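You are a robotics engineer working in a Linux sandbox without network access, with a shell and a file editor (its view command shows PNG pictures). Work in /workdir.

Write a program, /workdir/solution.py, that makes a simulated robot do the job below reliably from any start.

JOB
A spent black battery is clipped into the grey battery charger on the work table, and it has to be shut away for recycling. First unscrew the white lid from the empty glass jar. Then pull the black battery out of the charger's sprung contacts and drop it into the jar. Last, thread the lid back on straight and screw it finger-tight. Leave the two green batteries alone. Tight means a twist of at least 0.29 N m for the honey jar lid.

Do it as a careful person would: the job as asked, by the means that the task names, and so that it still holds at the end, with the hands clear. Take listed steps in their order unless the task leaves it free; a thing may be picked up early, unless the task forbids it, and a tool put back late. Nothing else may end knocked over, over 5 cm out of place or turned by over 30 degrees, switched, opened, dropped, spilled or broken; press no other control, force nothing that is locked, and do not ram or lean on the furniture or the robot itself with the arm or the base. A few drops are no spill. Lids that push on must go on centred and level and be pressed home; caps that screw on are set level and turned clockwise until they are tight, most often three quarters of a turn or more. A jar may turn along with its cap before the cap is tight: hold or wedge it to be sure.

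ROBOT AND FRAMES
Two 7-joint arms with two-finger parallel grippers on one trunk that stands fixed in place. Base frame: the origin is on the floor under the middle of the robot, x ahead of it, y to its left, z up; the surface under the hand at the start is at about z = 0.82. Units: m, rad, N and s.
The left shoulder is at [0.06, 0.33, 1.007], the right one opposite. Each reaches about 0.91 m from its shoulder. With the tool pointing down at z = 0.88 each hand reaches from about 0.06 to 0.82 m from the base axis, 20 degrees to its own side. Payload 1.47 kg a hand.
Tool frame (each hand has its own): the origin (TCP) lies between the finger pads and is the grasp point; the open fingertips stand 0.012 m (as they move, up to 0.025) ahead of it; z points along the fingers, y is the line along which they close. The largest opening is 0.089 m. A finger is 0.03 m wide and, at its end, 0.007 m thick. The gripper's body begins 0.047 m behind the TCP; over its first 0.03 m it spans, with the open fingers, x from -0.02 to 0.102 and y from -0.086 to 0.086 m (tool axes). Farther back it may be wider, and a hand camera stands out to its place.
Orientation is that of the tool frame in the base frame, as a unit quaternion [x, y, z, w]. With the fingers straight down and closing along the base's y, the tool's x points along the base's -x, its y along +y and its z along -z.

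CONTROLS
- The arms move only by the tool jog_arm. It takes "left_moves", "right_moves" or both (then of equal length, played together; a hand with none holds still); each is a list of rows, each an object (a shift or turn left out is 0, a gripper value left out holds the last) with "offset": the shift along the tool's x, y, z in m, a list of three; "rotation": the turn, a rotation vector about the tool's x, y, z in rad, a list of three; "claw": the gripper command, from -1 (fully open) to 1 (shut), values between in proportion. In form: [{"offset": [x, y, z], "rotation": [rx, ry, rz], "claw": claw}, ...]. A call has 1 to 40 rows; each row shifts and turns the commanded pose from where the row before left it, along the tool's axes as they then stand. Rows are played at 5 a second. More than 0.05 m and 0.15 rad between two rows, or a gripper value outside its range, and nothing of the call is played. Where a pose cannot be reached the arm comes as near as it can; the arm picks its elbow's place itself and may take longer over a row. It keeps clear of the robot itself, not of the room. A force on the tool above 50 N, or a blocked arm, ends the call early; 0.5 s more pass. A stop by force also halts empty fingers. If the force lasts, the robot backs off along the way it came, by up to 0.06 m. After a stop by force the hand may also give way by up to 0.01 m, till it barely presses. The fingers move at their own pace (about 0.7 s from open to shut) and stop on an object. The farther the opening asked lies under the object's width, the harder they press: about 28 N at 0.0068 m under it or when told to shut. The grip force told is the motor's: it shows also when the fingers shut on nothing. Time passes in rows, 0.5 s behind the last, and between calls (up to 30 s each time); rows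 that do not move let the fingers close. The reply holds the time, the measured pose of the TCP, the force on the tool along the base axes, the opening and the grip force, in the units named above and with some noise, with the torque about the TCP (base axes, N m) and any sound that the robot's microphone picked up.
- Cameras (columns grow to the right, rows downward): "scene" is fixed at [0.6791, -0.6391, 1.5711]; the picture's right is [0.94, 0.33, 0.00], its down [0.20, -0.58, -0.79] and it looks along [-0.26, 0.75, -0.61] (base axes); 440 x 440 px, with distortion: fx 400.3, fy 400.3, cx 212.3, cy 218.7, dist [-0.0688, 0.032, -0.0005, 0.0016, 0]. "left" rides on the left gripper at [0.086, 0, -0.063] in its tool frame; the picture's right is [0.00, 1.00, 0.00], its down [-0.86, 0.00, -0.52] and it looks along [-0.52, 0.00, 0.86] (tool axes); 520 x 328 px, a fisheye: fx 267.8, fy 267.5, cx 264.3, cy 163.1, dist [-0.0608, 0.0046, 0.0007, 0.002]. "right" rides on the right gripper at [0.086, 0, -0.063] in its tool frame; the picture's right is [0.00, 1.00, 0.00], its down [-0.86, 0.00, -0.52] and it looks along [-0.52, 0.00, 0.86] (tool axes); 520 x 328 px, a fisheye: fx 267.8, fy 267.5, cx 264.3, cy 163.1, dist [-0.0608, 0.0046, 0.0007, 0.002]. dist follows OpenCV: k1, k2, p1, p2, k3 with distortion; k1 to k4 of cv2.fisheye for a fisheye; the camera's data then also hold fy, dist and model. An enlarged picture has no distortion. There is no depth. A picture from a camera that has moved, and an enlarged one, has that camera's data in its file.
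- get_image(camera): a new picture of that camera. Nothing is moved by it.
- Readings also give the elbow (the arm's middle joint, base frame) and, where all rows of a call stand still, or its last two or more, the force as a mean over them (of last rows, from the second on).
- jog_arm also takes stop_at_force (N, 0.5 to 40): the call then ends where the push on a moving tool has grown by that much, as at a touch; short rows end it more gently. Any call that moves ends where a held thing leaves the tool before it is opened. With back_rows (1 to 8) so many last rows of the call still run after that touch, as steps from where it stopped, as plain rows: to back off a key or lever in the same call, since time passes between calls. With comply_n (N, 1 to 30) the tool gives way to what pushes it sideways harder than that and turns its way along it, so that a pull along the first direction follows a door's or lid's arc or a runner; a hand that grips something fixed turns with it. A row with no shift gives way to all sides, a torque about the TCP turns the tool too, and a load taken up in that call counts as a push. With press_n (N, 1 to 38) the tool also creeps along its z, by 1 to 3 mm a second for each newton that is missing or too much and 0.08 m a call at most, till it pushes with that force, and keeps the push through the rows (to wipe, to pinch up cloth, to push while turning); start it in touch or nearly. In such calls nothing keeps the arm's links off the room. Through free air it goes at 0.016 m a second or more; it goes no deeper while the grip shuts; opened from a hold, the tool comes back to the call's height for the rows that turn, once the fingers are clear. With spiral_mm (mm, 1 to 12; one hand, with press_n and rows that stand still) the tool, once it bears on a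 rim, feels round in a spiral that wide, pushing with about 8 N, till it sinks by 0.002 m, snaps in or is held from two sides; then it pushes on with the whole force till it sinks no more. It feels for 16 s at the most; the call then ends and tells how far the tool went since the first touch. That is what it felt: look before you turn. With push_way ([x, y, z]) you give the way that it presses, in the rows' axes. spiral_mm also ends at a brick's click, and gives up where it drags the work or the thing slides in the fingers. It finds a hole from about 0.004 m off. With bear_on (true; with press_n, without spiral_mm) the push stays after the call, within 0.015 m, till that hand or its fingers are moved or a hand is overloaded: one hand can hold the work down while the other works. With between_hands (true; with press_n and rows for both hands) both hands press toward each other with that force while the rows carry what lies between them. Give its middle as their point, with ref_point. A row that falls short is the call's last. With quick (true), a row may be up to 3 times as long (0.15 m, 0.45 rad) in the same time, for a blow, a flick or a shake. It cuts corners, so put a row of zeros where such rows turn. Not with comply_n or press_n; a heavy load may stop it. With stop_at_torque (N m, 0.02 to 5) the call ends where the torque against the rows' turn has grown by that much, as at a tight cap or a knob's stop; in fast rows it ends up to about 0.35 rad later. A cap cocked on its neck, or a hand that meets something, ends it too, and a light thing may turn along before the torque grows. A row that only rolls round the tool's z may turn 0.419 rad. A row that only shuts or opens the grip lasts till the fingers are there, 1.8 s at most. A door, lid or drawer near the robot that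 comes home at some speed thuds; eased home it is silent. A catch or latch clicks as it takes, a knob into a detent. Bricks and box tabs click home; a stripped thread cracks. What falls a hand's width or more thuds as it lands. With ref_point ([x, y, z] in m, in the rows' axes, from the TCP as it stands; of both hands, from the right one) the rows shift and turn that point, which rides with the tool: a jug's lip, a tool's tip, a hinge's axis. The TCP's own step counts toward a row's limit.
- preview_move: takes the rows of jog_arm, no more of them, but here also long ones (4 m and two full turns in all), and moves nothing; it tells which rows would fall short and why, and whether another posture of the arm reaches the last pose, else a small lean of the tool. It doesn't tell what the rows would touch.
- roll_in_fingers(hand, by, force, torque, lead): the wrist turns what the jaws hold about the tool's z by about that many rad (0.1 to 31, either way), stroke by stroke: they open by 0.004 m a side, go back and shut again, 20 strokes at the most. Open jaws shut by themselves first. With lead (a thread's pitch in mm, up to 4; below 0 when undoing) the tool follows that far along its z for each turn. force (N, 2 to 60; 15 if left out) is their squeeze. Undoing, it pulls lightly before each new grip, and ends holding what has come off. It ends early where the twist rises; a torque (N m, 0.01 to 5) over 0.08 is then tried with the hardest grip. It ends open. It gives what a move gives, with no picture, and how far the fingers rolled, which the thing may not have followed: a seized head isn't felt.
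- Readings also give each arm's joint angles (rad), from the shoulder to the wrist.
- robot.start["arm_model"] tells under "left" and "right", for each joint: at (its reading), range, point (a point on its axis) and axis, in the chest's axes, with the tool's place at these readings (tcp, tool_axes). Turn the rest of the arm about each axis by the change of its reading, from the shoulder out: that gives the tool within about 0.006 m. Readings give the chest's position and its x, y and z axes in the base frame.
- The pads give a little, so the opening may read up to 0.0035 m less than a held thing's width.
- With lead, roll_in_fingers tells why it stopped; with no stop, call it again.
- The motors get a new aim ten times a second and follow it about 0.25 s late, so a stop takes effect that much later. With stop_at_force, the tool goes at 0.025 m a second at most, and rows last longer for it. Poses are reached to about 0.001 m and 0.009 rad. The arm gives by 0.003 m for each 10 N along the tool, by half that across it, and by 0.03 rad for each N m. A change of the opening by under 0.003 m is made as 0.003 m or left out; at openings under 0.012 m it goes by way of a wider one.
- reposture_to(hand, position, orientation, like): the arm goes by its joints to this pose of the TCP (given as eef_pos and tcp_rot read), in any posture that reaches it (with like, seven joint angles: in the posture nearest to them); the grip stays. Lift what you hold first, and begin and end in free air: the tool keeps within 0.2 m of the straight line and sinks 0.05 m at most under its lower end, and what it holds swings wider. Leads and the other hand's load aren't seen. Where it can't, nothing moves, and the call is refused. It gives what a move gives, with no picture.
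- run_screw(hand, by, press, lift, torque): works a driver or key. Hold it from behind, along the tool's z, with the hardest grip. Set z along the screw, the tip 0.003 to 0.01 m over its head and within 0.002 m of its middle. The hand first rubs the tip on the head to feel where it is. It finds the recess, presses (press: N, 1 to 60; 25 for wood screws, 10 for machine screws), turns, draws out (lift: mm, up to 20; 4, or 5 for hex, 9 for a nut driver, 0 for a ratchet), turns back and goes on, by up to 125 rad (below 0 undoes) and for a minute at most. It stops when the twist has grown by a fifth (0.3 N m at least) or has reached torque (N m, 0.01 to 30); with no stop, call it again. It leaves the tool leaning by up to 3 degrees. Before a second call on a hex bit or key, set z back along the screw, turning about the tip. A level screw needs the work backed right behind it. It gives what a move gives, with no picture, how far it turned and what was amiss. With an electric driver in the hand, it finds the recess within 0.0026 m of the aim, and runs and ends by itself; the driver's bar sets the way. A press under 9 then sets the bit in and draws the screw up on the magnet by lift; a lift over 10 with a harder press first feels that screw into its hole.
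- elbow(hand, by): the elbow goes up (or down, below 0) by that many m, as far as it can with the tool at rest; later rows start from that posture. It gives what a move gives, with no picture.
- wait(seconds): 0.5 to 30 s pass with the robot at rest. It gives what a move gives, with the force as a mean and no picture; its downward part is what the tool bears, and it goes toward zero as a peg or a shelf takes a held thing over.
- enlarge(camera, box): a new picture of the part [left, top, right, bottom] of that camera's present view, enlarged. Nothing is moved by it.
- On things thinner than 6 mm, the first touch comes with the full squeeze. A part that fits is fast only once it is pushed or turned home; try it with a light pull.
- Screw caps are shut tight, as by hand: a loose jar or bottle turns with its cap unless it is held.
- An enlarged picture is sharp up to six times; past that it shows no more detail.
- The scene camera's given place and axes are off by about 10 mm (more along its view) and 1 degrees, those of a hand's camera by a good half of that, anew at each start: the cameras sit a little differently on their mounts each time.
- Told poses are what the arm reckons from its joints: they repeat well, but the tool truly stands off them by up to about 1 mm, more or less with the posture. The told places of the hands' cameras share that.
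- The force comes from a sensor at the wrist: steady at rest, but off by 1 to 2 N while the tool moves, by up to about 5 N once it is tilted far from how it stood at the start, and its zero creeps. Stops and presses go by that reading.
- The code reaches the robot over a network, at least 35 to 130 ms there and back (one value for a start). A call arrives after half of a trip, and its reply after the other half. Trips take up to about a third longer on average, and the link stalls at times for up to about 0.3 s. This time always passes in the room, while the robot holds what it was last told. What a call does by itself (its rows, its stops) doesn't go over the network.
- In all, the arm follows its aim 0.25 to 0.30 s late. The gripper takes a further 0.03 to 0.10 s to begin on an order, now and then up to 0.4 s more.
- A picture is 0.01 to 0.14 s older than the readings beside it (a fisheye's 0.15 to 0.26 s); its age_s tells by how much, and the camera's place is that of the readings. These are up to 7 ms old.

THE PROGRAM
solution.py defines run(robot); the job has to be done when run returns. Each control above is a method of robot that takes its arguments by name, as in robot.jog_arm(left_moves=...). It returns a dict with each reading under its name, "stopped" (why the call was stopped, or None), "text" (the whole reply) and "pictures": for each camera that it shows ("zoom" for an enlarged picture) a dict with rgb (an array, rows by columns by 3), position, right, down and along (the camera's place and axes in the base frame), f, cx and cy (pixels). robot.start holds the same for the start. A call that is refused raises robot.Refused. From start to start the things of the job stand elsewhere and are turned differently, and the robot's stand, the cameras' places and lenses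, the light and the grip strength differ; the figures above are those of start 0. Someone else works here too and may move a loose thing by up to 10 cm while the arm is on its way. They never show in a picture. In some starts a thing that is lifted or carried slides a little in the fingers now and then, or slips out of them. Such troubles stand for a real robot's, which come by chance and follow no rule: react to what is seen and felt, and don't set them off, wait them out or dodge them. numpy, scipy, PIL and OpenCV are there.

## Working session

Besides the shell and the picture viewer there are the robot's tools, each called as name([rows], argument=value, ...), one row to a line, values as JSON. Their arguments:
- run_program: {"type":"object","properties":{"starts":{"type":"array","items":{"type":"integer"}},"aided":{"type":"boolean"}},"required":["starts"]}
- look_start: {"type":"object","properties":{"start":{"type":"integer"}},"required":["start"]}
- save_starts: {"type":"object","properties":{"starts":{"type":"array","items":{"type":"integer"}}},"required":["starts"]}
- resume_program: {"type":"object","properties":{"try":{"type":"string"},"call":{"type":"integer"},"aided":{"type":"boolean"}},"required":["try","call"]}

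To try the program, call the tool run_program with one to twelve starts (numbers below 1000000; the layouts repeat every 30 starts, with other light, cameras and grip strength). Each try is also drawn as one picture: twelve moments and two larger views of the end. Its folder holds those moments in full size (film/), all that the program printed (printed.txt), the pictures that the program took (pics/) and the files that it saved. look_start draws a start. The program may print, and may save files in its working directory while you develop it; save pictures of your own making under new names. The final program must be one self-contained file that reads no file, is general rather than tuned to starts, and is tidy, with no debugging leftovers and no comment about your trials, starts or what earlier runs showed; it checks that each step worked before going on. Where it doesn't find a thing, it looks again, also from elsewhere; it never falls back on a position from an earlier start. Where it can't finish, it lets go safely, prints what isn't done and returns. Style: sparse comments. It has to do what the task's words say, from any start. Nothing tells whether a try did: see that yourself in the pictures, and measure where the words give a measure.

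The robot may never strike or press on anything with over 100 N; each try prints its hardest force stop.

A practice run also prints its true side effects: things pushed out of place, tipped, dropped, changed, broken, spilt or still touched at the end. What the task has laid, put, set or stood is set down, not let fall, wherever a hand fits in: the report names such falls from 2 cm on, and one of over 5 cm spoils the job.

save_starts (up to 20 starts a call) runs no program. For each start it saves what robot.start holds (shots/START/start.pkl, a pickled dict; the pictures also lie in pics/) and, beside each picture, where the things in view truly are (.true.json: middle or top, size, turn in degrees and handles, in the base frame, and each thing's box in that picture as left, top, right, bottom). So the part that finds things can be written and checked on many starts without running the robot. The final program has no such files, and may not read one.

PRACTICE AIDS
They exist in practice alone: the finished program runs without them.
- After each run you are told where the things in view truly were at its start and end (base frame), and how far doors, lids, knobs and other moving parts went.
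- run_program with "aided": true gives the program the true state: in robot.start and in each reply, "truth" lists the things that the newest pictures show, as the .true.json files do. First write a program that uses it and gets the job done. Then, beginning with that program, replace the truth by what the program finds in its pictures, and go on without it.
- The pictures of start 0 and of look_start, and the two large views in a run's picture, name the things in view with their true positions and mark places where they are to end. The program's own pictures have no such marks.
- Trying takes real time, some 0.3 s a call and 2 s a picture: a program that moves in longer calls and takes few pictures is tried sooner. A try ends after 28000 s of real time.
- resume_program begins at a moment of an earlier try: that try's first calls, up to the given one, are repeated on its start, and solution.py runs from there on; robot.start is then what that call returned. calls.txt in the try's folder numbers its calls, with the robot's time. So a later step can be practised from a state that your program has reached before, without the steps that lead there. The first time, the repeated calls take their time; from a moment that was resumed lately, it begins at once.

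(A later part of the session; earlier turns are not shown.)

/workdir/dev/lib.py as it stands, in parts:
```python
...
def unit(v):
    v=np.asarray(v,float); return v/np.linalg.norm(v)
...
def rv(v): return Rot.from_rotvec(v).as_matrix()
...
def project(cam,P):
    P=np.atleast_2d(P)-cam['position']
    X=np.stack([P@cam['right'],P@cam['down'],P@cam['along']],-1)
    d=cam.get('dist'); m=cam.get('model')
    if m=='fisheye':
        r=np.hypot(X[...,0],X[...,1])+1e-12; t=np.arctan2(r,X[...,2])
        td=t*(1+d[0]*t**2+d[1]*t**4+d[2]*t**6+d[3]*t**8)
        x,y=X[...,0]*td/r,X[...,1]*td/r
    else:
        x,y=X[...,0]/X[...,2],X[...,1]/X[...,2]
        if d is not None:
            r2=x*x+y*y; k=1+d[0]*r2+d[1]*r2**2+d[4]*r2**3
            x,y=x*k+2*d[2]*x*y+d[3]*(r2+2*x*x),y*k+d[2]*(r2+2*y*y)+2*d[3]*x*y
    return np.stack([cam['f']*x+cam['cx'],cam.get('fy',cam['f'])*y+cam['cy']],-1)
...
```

View /workdir/dev/v.png

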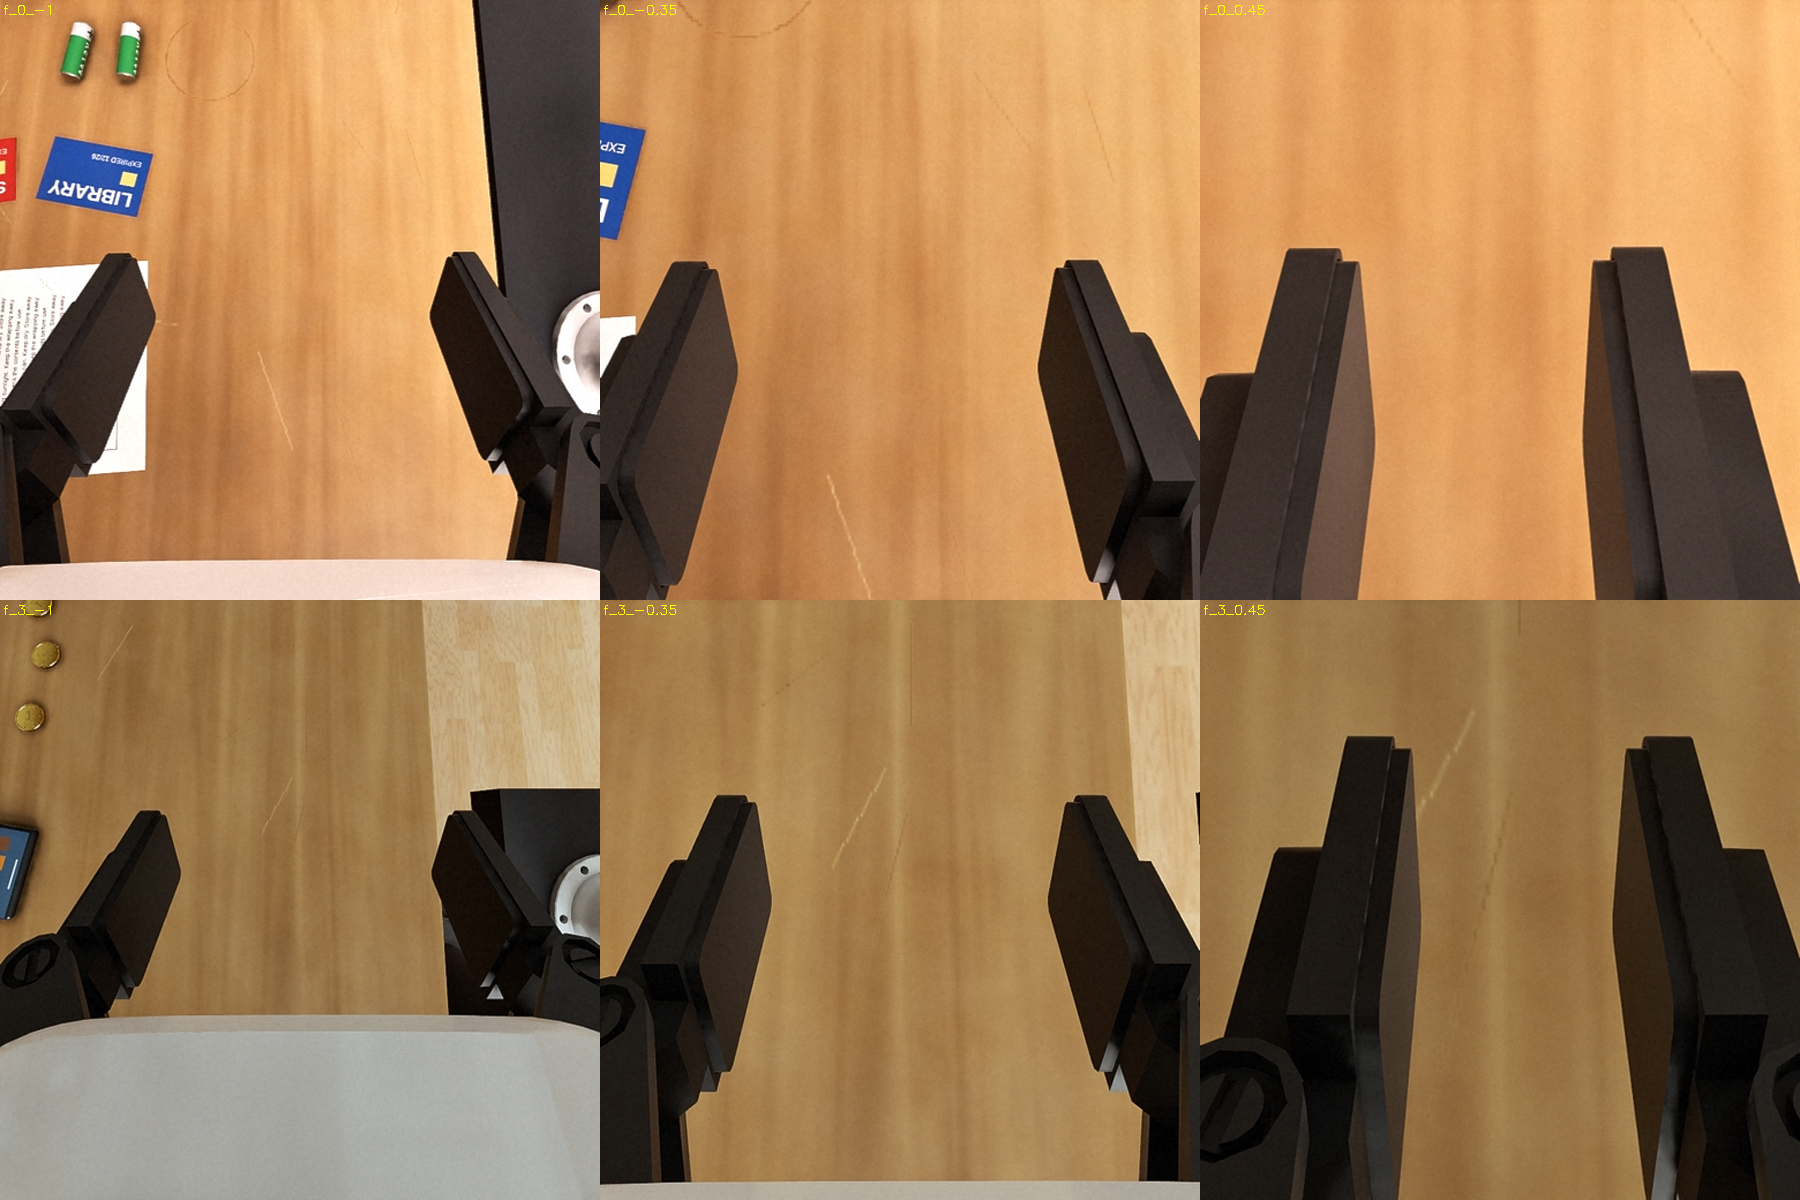

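```bash
cd /workdir; cat > dev/vis.py <<'E'
from lib import *
from scipy.optimize import least_squares
def tip(g): return 0.012+np.sqrt(0.055**2-(g/2-0.009)**2)-0.042
def sample(im,uv):
    uv=np.asarray(uv,np.float32); sh=uv.shape[:-1]; m=uv.reshape(-1,1,2)
    out=np.concatenate([cv2.remap(im,m[i:i+30000],None,cv2.INTER_LINEAR,borderMode=cv2.BORDER_CONSTANT,borderValue=(np.nan,)*3) for i in range(0,len(m),30000)])
    return out.reshape(sh+im.shape[2:])
def shifted(cam,d):
    A=np.column_stack([cam['right'],cam['down'],cam['along']]); B=A@rv(d[3:6])
    return dict(cam,position=cam['position']+A@d[:3],right=B[:,0],down=B[:,1],along=B[:,2])
def outline(cam,P,T,O):
    # pixels of points P, with unit normals to tangents T that point the way of O
    u=project(cam,P); t=project(cam,P+1e-4*T)-u; o=project(cam,P+1e-4*O)-u
    n=np.stack([t[:,1],-t[:,0]],-1); n/=np.linalg.norm(n,axis=1,keepdims=True)+1e-12
    return u,n*np.sign((n*o).sum(1))[:,None]
def edges(im,u,n,reach):
    s=np.arange(-reach-1,reach+1.01,0.5)
    pr=sample(im,u[:,None]+n[:,None]*s[None,:,None])
    g=np.nan_to_num(pr[:,4:]-pr[:,:-4]); s=s[2:-2]
    k=np.clip(g.argmax(1),1,len(s)-2); i=np.arange(len(u))
    a,b,c=g[i,k-1],g[i,k],g[i,k+1]
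    off=s[k]+0.5*np.clip(0.5*(a-c)/np.minimum(a-2*b+c,-1e-6),-1,1)
    return u+n*off[:,None],b
def finger(g,m):
    w1,e,w2,T,cz=m[:5]; P=[];Tn=[];O=[]
    for s in (1,-1):
        def seg(a,b,n,o):
            a=np.array(a);b=np.array(b)
            for t in np.linspace(0,1,n):
                P.append((a+(b-a)*t+[0,g/2,tip(g)])*[1,s,1]); Tn.append(unit(b-a)*[1,s,1]); O.append(np.array(o)*[1,s,1])
        seg([-w1,0,-0.030],[-w1,0,-0.006],16,[0,-1,0])
        seg([-0.010,0,-e],[0.009,0,-e],12,[0,-1,0])
        seg([0.015,0.003,-cz],[0.015,0.005,-cz],5,[0,0,1])
        seg([w2,T,-0.010],[w2,T,-0.004],6,[0,1,0])
    return np.array(P),np.array(Tn),np.array(O,float)
def intool(c,pose):
    p,R=pose
    return dict(c,position=R.T@(c['position']-p),right=R.T@c['right'],down=R.T@c['down'],along=R.T@c['along'])
def calib(views,m,ret=False):
    ims=[cv2.GaussianBlur(c['rgb'][:,:,0].astype(np.float32),(0,0),0.8) for c,g in views]
    mods=[finger(g,m) for c,g in views]
    grid=np.stack(np.meshgrid(*[np.arange(-r,r+1e-6,0.0015) for r in (0.018,0.018,0.027)],indexing='ij'),-1).reshape(-1,3)
    score=0
    for (c,g),im,(P,T,O) in zip(views,ims,mods):
        A=np.column_stack([c['right'],c['down'],c['along']])
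        u,n=outline(c,P,T,O); n=n*c['f']*0.015
        U=project(c,P[None]-(grid@A.T)[:,None])
        lg=np.log(cv2.GaussianBlur(im,(0,0),c['f']*0.006)+20)
        score=score+np.nan_to_num(sample(lg,U+n)-sample(lg,U-n)).sum(1)
    d=np.r_[grid[score.argmax()],0,0,0]
    for reach in (0.025,0.012,0.006,0.005):
        obs=[]
        for (c,g),im,(P,T,O) in zip(views,ims,mods):
            u,n=outline(shifted(c,d),P,T,O); e,st=edges(im,u,n,max(3,round(reach*c['f']))); obs.append((e,n,st>20))
        def res(d):
            return np.concatenate([((project(shifted(c,d),P)-e)*n).sum(1)[ok] for (c,g),(P,T,O),(e,n,ok) in zip(views,mods,obs)]+[d[3:]/0.02])
        d=least_squares(res,d,loss='cauchy',f_scale=reach*80,x_scale=[1e-3]*3+[1e-2]*3).x
    r=res(d)
    return (d,r,obs) if ret else (d,r)
E
cat > dev/c1.py <<'E'
import sys; sys.path.insert(0,'dev')
from vis import *
np.set_printoptions(precision=2,suppress=True,linewidth=150)
m=np.array([0.015,0.0007,0.016,0.007,0.001])
D=[]
for s in [0,1,2,3,4,5,8,18]:
    o=pickle.load(open(f'runs/007_start{s}/e5.pkl','rb'))
    for h in ('left','right'):
        D.append((s,h,[(intool(o[h,c][0],o[h,c][1]),o[h,c][2]) for c in (-1,-0.35,0.45)]))
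for it in range(2):
    F=[calib(v,m,True) for s,h,v in D]
    def res(x):
        out=[]
        mm=np.r_[x[0],0.0007,x[0]+0.001,x[1],x[2]]
        for i,((s,h,v),(d,r,obs)) in enumerate(zip(D,F)):
            for (c,g),(e,n,ok) in zip(v,obs):
                out.append(((project(shifted(c,x[3+6*i:9+6*i]),mod[g] if g in mod and key[0]==tuple(mm) else getm(g,mm))-e)*n).sum(1)[ok])
        return np.concatenate(out)
    mod={}; key=[None]
    def getm(g,mm):
        if key[0]!=tuple(mm): mod.clear(); key[0]=tuple(mm)
        mod[g]=finger(g,mm)[0]; return mod[g]
    x=least_squares(res,np.r_[m[0],m[3],m[4],np.concatenate([f[0] for f in F])],loss='cauchy',f_scale=0.4,x_scale=1e-3,max_nfev=12).x
    m=np.r_[x[0],0.0007,x[0]+0.001,x[1],x[2]]; print(m*1000)
F=[calib(v,m,True) for s,h,v in D]
for (s,h,v),(d,r,obs) in zip(D,F):
    d2,_=calib(v[1:],m)
    print(s,h,d[:3]*1000,np.degrees(d[3:]),len(r),round(np.median(abs(r)),2),round((abs(r)<1).mean(),2),'| 2 views',(d2-d)[:3]*1000,np.degrees(d2-d)[3:])
pickle.dump({(s,h):f[0] for (s,h,v),f in zip(D,F)},open('dev/cal.pkl','wb'))
E
time python3 dev/c1.py
```

```text
[14.78  0.7  15.78  7.    0.86]
[14.76  0.7  15.76  6.96  0.94]
0 left [ 2.2  -4.15  6.37] [1.18 0.36 0.18] 223 0.18 0.96 | 2 views [ 0.09 -0.09 -0.01] [-0.05 -0.04  0.05]
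0 right [ 1.77  7.91 -6.09] [ 1.04 -0.54 -0.12] 237 0.26 1.0 | 2 views [-0.06 -0.49 -0.03] [-0.25  0.04  0.03]
1 left [ 2.12  0.41 10.69] [ 0.49 -0.35 -0.1 ] 227 0.25 0.91 | 2 views [-0.   -0.22 -0.03] [-0.13  0.    0.01]
1 right [ 0.03  3.1  -0.84] [-0.58  0.34  0.03] 232 0.22 1.0 | 2 views [-0.   -0.92  0.17] [-0.48 -0.   -0.01]
2 left [-0.27 -9.27  0.77] [ 0.01  0.17 -0.56] 223 0.13 1.0 | 2 views [ 0.06 -0.6   0.17] [-0.32 -0.03  0.01]
2 right [ 0.33  0.68 -6.76] [0.31 0.81 0.18] 237 0.12 1.0 | 2 views [ 0.   -0.38  0.04] [-0.19 -0.   -0.02]
3 left [-1.95  0.17 -2.53] [ 0.38 -0.14  0.2 ] 231 0.33 0.98 | 2 views [-0.11 -0.64 -0.06] [-0.33  0.06 -0.01]
3 right [-3.26  6.54 -2.08] [-0.07  0.01  0.07] 228 0.21 0.96 | 2 views [-0.01 -0.92 -0.14] [-0.46  0.02  0.  ]
4 left [-0.23  3.16  4.88] [-0.16 -0.24 -0.52] 231 0.18 1.0 | 2 views [-0.1  -0.09 -0.07] [-0.05  0.05 -0.01]
4 right [ 2.62 -1.85  5.83] [-0.05  0.34  0.22] 217 0.17 0.99 | 2 views [ 0.16 -0.31  0.07] [-0.17 -0.08  0.01]
5 left [-1.25  1.29  1.82] [ 0.1  -0.09  0.66] 236 0.25 1.0 | 2 views [-0.03 -0.39 -0.01] [-0.2   0.01  0.01]
5 right [2.36 2.81 4.65] [-0.2   0.74  0.5 ] 234 0.25 0.94 | 2 views [ 0.01 -0.62  0.04] [-0.34 -0.01 -0.  ]
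8 left [ 4.99 -4.73  4.44] [-0.91  0.   -0.27] 229 0.21 1.0 | 2 views [ 0.07 -0.5  -0.03] [-0.26 -0.03  0.  ]
8 right [-3.25  4.71  2.86] [-0.03 -0.02 -0.67] 237 0.16 1.0 | 2 views [ 0.05 -0.68  0.07] [-0.37 -0.02  0.01]
18 left [ 1.16 -4.2   3.72] [ 0.1   0.02 -0.1 ] 227 0.17 1.0 | 2 views [-0.02 -0.58  0.08] [-0.31  0.01  0.01]
18 right [-2.91 -6.   -2.13] [ 0.09  0.57 -0.09] 227 0.24 1.0 | 2 views [ 0.01 -0.61  0.07] [-0.31 -0.01 -0.  ]
real	0m24.442s
user	0m24.513s
sys	0m1.890s
```

```bash
cd /workdir; cat > dev/a6.py <<'E'
import sys; sys.path.insert(0,'dev')
from vis import *
cal=pickle.load(open('dev/cal.pkl','rb'))
rows=[]
for s in [1,2,3,4,5,8]:
    o=pickle.load(open(f'runs/007_start{s}/e5.pkl','rb')); row=[]
    for k in ('survey','b1','b2','b3','b4'):
        c=shifted(o[k][0],cal[s,'left']); im=c['rgb'][:,:,::-1].copy()
        u=project(c,o['bat'])[0]
        sc=3 if k=='survey' else 0.9
        M=np.array([[sc,0,150-sc*u[0]],[0,sc,150-sc*u[1]]]); im=cv2.warpAffine(im,M,(300,300),flags=cv2.INTER_CUBIC)
        for y in (-0.025,0,0.025):
            v=(project(c,o['bat']+[0,y,0])[0]-u)*sc+150; cv2.circle(im,tuple(np.round(v).astype(int)),2,(0,255,0),-1)
        row.append(im)
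    rows.append(np.hstack(row))
cv2.imwrite('dev/v.png',np.vstack(rows))
E
python3 dev/a6.py
```

```text
(no output)
```

View /workdir/dev/v.png

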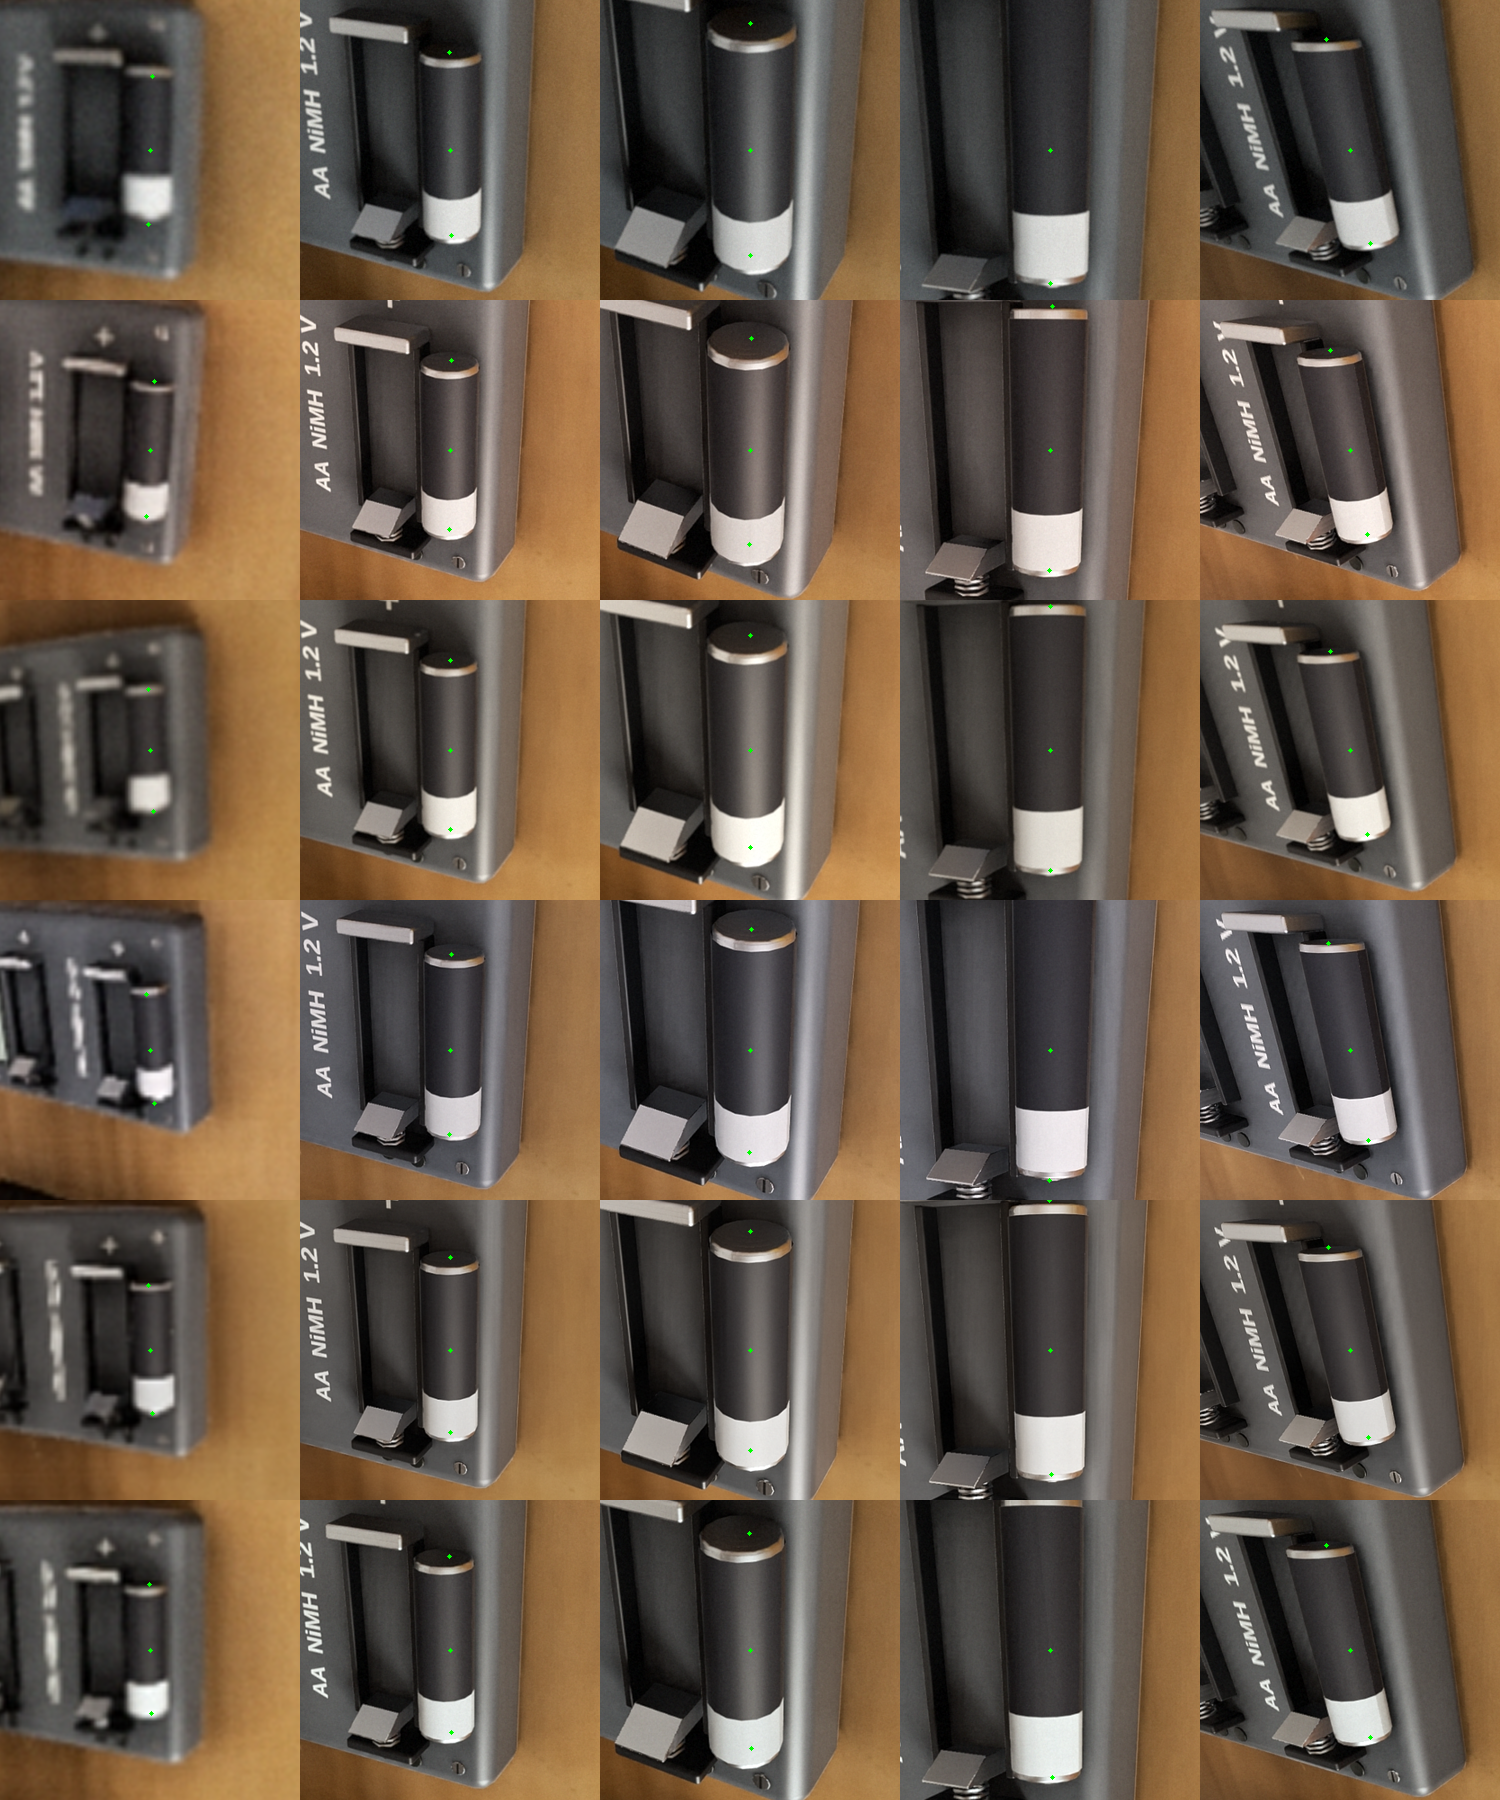

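```bash
cd /workdir; cat >> dev/vis.py <<'E'
Z=np.array([0,0,1.0])
def refine(views,model,x,reaches,prior=None,floor=8):
    # model(x,cam) -> points, tangents, direction in which the picture gets brighter
    x=np.array(x,float); x0=x.copy()
    for reach in reaches:
        obs=[]
        for c,im in views:
            P,T,O=model(x,c); px=c['f']/np.linalg.norm(P.mean(0)-c['position'])
            u,n=outline(c,P,T,O); e,st=edges(im,u,n,max(2,round(reach*px)))
            obs.append((e,n/px,np.clip((st-floor)/25,0,1)))
        def res(x,raw=False):
            r=[((project(c,model(x,c)[0])-e)*n).sum(1) for (c,im),(e,n,w) in zip(views,obs)]
            if raw: return np.concatenate(r)
            return np.r_[np.concatenate([a*o[2] for a,o in zip(r,obs)]),(x-x0)*(0 if prior is None else np.array(prior))]
        x=least_squares(res,x,loss='cauchy',f_scale=max(reach/6,2e-4),x_scale='jac',max_nfev=15).x
    r=res(x,True); w=np.concatenate([o[2] for o in obs])
    return x,r,w
def cell_model(x,cam,k=(0.00715,0.0112,-0.0232)):
    rad,a1,a2=k
    c=x[:3]; a=np.array([np.cos(x[3]),np.sin(x[3]),0]); v=cam['position']-c; v=v-a*(v@a); D=np.linalg.norm(v); v/=D; s=np.cross(a,v)
    P=[];T=[];O=[]
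    for sg in (1,-1):
        n=sg*s*np.sqrt(1-(rad/D)**2)+v*rad/D
        for t in np.linspace(0.013,0.020,6): P.append(c+a*t+n*rad);T.append(a);O.append(-n)
        for t in np.linspace(-0.02,0.008,6): P.append(c+a*t+n*rad);T.append(a);O.append(n)
    for t,o in ((a1,a),(a2,-a)):
        for th in np.linspace(-1,1,9):
            P.append(c+a*t+rad*(v*np.cos(th)+s*np.sin(th)));T.append(-v*np.sin(th)+s*np.cos(th));O.append(o)
    return np.array(P),np.array(T),np.array(O)
def disc_model(r,h,r2=None):
    th=np.linspace(0,2*np.pi,72,endpoint=False); N=np.stack([np.cos(th),np.sin(th),0*th],-1); T=np.cross(Z,N)
    def model(x,cam):
        P=x[:3]+N*r
        side=((cam['position']-P)*N).sum(1)>0
        return P-np.outer(side,Z)*h,T,-N
    return model
def blue(c,s=0.8): return cv2.GaussianBlur(c['rgb'][:,:,2].astype(np.float32),(0,0),s)
E
cat > dev/c2.py <<'E'
import sys; sys.path.insert(0,'dev')
from vis import *
np.set_printoptions(precision=2,suppress=True,linewidth=170)
cal=pickle.load(open('dev/cal.pkl','rb'))
for s in [0,1,2,3,4,5,8,18]:
    o=pickle.load(open(f'runs/007_start{s}/e5.pkl','rb'))
    V={k:(shifted(o[k][0],cal[s,'left']),blue(o[k][0])) for k in ('b1','b2','b3','b4')}
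    x0=np.r_[o['bat'],np.pi/2]; line=f'{s:2d} '
    for ks in (['b1'],['b2'],['b3'],['b4'],['b2','b3'],['b1','b2','b3','b4']):
        x,r,w=refine([V[k] for k in ks],cell_model,x0,(0.002,0.001,0.0007))
        line+=f'{np.round((x-x0)*[1e3,1e3,1e3,57],1)} {np.mean((abs(r)<3e-4)&(w>0)):.2f} '
    print(line)
for s in [0,1,2,3,4,5,18]:
    o=pickle.load(open(f'runs/007_start{s}/e5.pkl','rb'))
    V={k:(shifted(o[k][0],cal[s,'right']),blue(o[k][0])) for k in ('l1','l2','l3')}
    x0=np.r_[o['jar'][:2],0.931]; line=f'{s:2d} '
    for ks in (['l1'],['l2'],['l3']):
        x,r,w=refine([V[k] for k in ks],disc_model(0.0295,0.015),x0,(0.004,0.002,0.001),prior=[0,0,100])
        line+=f'{np.round((x-x0)*1e3,1)} {np.mean((abs(r)<5e-4)&(w>0)):.2f} '
    x,r,w=refine(list(V.values()),lambda x,c:disc_model(x[3],x[4])(x,c),np.r_[x0,0.0295,0.015],(0.004,0.002,0.001))
    print(line,np.round((x-np.r_[x0,0,0])*1e3,2), f'{np.mean((abs(r)<3e-4)&(w>0)):.2f}')
E
time python3 dev/c2.py
```

```text
 0 [-0.6 -0.9  0.2 -0.8] 0.74 [-1.  -1.1  0.9 -0.8] 0.74 [-1.2 -1.   2.3  2.1] 0.48 [-5.5 -3.6  4.  -1. ] 0.55 [-1.1 -1.1  0.7 -0.5] 0.74 [-1.1 -1.1  0.7 -0.4] 0.58 
 1 [ 0.4 -0.2 -1.1 -0.7] 0.60 [ 0.1  0.1 -0.7 -0.5] 0.55 [0. 0. 0. 0.] 0.12 [ 0.8 -0.  -0.4 -0.2] 0.67 [-0.4 -0.6 -0.  -0.9] 0.48 [-0.4 -0.6  0.1 -1. ] 0.43 
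 2 [ 0.8  0.4 -0.5 -0.5] 0.79 [ 0.8  0.6 -0.1 -0.4] 0.71 [ 0.6  0.3 -0.3  0.8] 0.76 [ 0.9  0.5 -0.1 -0.4] 0.71 [ 0.7  0.2  0.3 -0.6] 0.76 [ 0.6  0.2  0.2 -0.5] 0.71 
 3 [ 0.8  0.5 -1.3  0.3] 0.71 [ 0.5  0.6 -0.2  0.3] 0.62 [ 0.4 -0.2 -0.2  0.6] 0.71 [ 1.4  0.3 -0.7  1. ] 0.57 [-0.  -0.2  0.6 -0.2] 0.57 [ 0.1 -0.2  0.3 -0.1] 0.55 
 4 [ 0.  -0.4 -0.9  0.3] 0.55 [-0.2 -0.8 -0.4 -0.5] 0.74 [-3.6 -2.1  6.3 -0.1] 0.69 [ 0.2 -0.4 -0.8 -0.4] 0.83 [-0.2 -0.9 -0.3 -0.6] 0.79 [-0.4 -0.9 -0.3 -0.4] 0.66 
 5 [ 0.6  0.5 -0.6 -0.5] 0.83 [-0.2  0.9 -0.6  0.5] 0.64 [-0.3  0.2  1.2  0.9] 0.64 [ 0.5  0.5 -0.3 -0.3] 0.76 [-0.1  0.6 -0.1 -0.1] 0.63 [ 0.3  0.5 -0.3 -0.1] 0.67 
 8 [1.1 0.3 0.3 0.5] 0.64 [0.9 0.  0.4 0.5] 0.57 [ 0.7 -0.   0.7  0.6] 0.64 [1.6 0.  0.3 0.9] 0.57 [ 0.8 -0.   0.5  0.5] 0.61 [ 0.9 -0.1  0.7  0.6] 0.61 
18 [ 1.7  0.6 -1.3  0.9] 0.57 [ 1.4  1.6 -0.7  1. ] 0.57 [1.2 0.3 1.3 1.2] 0.60 [2.1 1.2 0.2 1.8] 0.62 [ 0.9  0.3  0.9 -0.3] 0.55 [ 0.7  0.2  0.7 -1.3] 0.36 
 0 [ 0.8 -1.2  0. ] 0.75 [ 0.6 -1.4  0. ] 0.72 [ 1.9 -0.4 -0. ] 0.76  [ 0.73 -0.1  -1.72 29.8  19.43] 0.87
 1 [-0.1 -0.3  0. ] 0.65 [-0.2 -0.2 -0. ] 0.76 [ 0.4 -0.1  0. ] 0.76  [-0.05 -0.01 -0.78 29.76 19.42] 0.94
 2 [ 0.4 -1.   0. ] 0.75 [ 0.4 -0.8  0. ] 0.75 [1.2 0.2 0. ] 0.72  [ 0.36  0.32 -1.06 29.66 18.85] 0.98
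 3 [ 0.2 -0.6  0. ] 0.78 [ 0.1 -0.8  0. ] 0.69 [ 0.5 -0.1  0. ] 0.74  [ 0.11 -0.13 -0.57 29.52 19.34] 0.94
 4 [ 0.6 -0.8  0. ] 0.82 [ 0.7 -1.2  0. ] 0.76 [ 1.3 -0.8  0. ] 0.78  [ 0.67 -0.42 -0.44 29.45 18.8 ] 0.99
 5 [ 0.8 -0.2  0. ] 0.76 [ 0.6 -0.6 -0. ] 0.69 [ 1.5  0.  -0. ] 0.69  [ 0.68  0.3  -0.99 29.6  19.23] 0.91
18 [ 0.3 -1.   0. ] 0.71 [ 0.6 -0.4 -0. ] 0.82 [ 0.6 -0.4  0. ] 0.78  [ 0.62 -0.48 -0.29 29.69 19.2 ] 0.66
real	0m4.179s
user	0m4.288s
sys	0m0.076s
```

```bash
cd /workdir; cat > dev/c3.py <<'E'
import sys; sys.path.insert(0,'dev')
from vis import *
np.set_printoptions(precision=2,suppress=True,linewidth=170)
cal=pickle.load(open('dev/cal.pkl','rb'))
for s in [0,1,2,3,4,5,8,18]:
    o=pickle.load(open(f'runs/007_start{s}/e5.pkl','rb'))
    V={k:(shifted(o[k][0],cal[s,'left']),blue(o[k][0])) for k in ('b1','b2','b3','b4')}
    x0=np.r_[o['bat'],np.pi/2,0.00715,0.0112,-0.0232]
    x,r,w=refine(list(V.values()),lambda x,c:cell_model(x,c,x[4:]),x0,(0.002,0.001,0.0007),prior=[0,0,0,0,0,100,0])
    print(s,(x[:3]-x0[:3])*1e3,x[4:]*1e3,np.mean((abs(r)<3e-4)&(w>0)))
    if s==2:
        ims=[]
        B=x[:3]
        for k in ('b2','b3','b4'):
            c=V[k][0]; im=(255*(c['rgb'][:,:,::-1]/255.)**0.55).astype(np.uint8); S=2.4; u0=project(c,B+[0.01,0,0])[0]
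            im=cv2.warpAffine(im,np.array([[S,0,300-S*u0[0]],[0,S,450-S*u0[1]]]),(600,900),flags=cv2.INTER_CUBIC)
            def pt(P,col):
                v=(project(c,B+np.array(P)/1000)[0]-u0)*S+[300,450]; cv2.circle(im,tuple(np.round(v).astype(int)),2,col,-1)
            for y in (-15,0,15):
                for xx in (8,12,28,32): pt([xx,y,-1],(0,255,0))
                for xx in (28,): pt([xx,y,-7.2],(0,0,255))
                pt([-10,y,-7.2],(255,255,0)); pt([-10,y,-33],(0,255,255))
            ims.append(im)
        cv2.imwrite('dev/v.png',np.hstack(ims))
E
python3 dev/c3.py
```

```text
0 [-0.82 -1.2   0.07] [  7.57  11.2  -23.02] 0.6488095238095238
1 [-0.28 -0.73 -0.18] [  7.57  11.2  -22.96] 0.6785714285714286
2 [ 0.64  0.11 -0.27] [  7.58  11.2  -23.02] 0.8035714285714286
3 [ 0.41 -0.48  0.37] [  7.59  11.2  -22.86] 0.7559523809523809
4 [-0.32 -1.01 -0.71] [  7.54  11.2  -23.02] 0.7797619047619048
5 [ 0.43  0.4  -0.73] [  7.57  11.2  -23.05] 0.7440476190476191
8 [ 1.28 -0.19  0.46] [  7.59  11.2  -23.08] 0.6964285714285714
18 [0.8  0.11 0.44] [  7.54  11.2  -23.06] 0.38095238095238093
```

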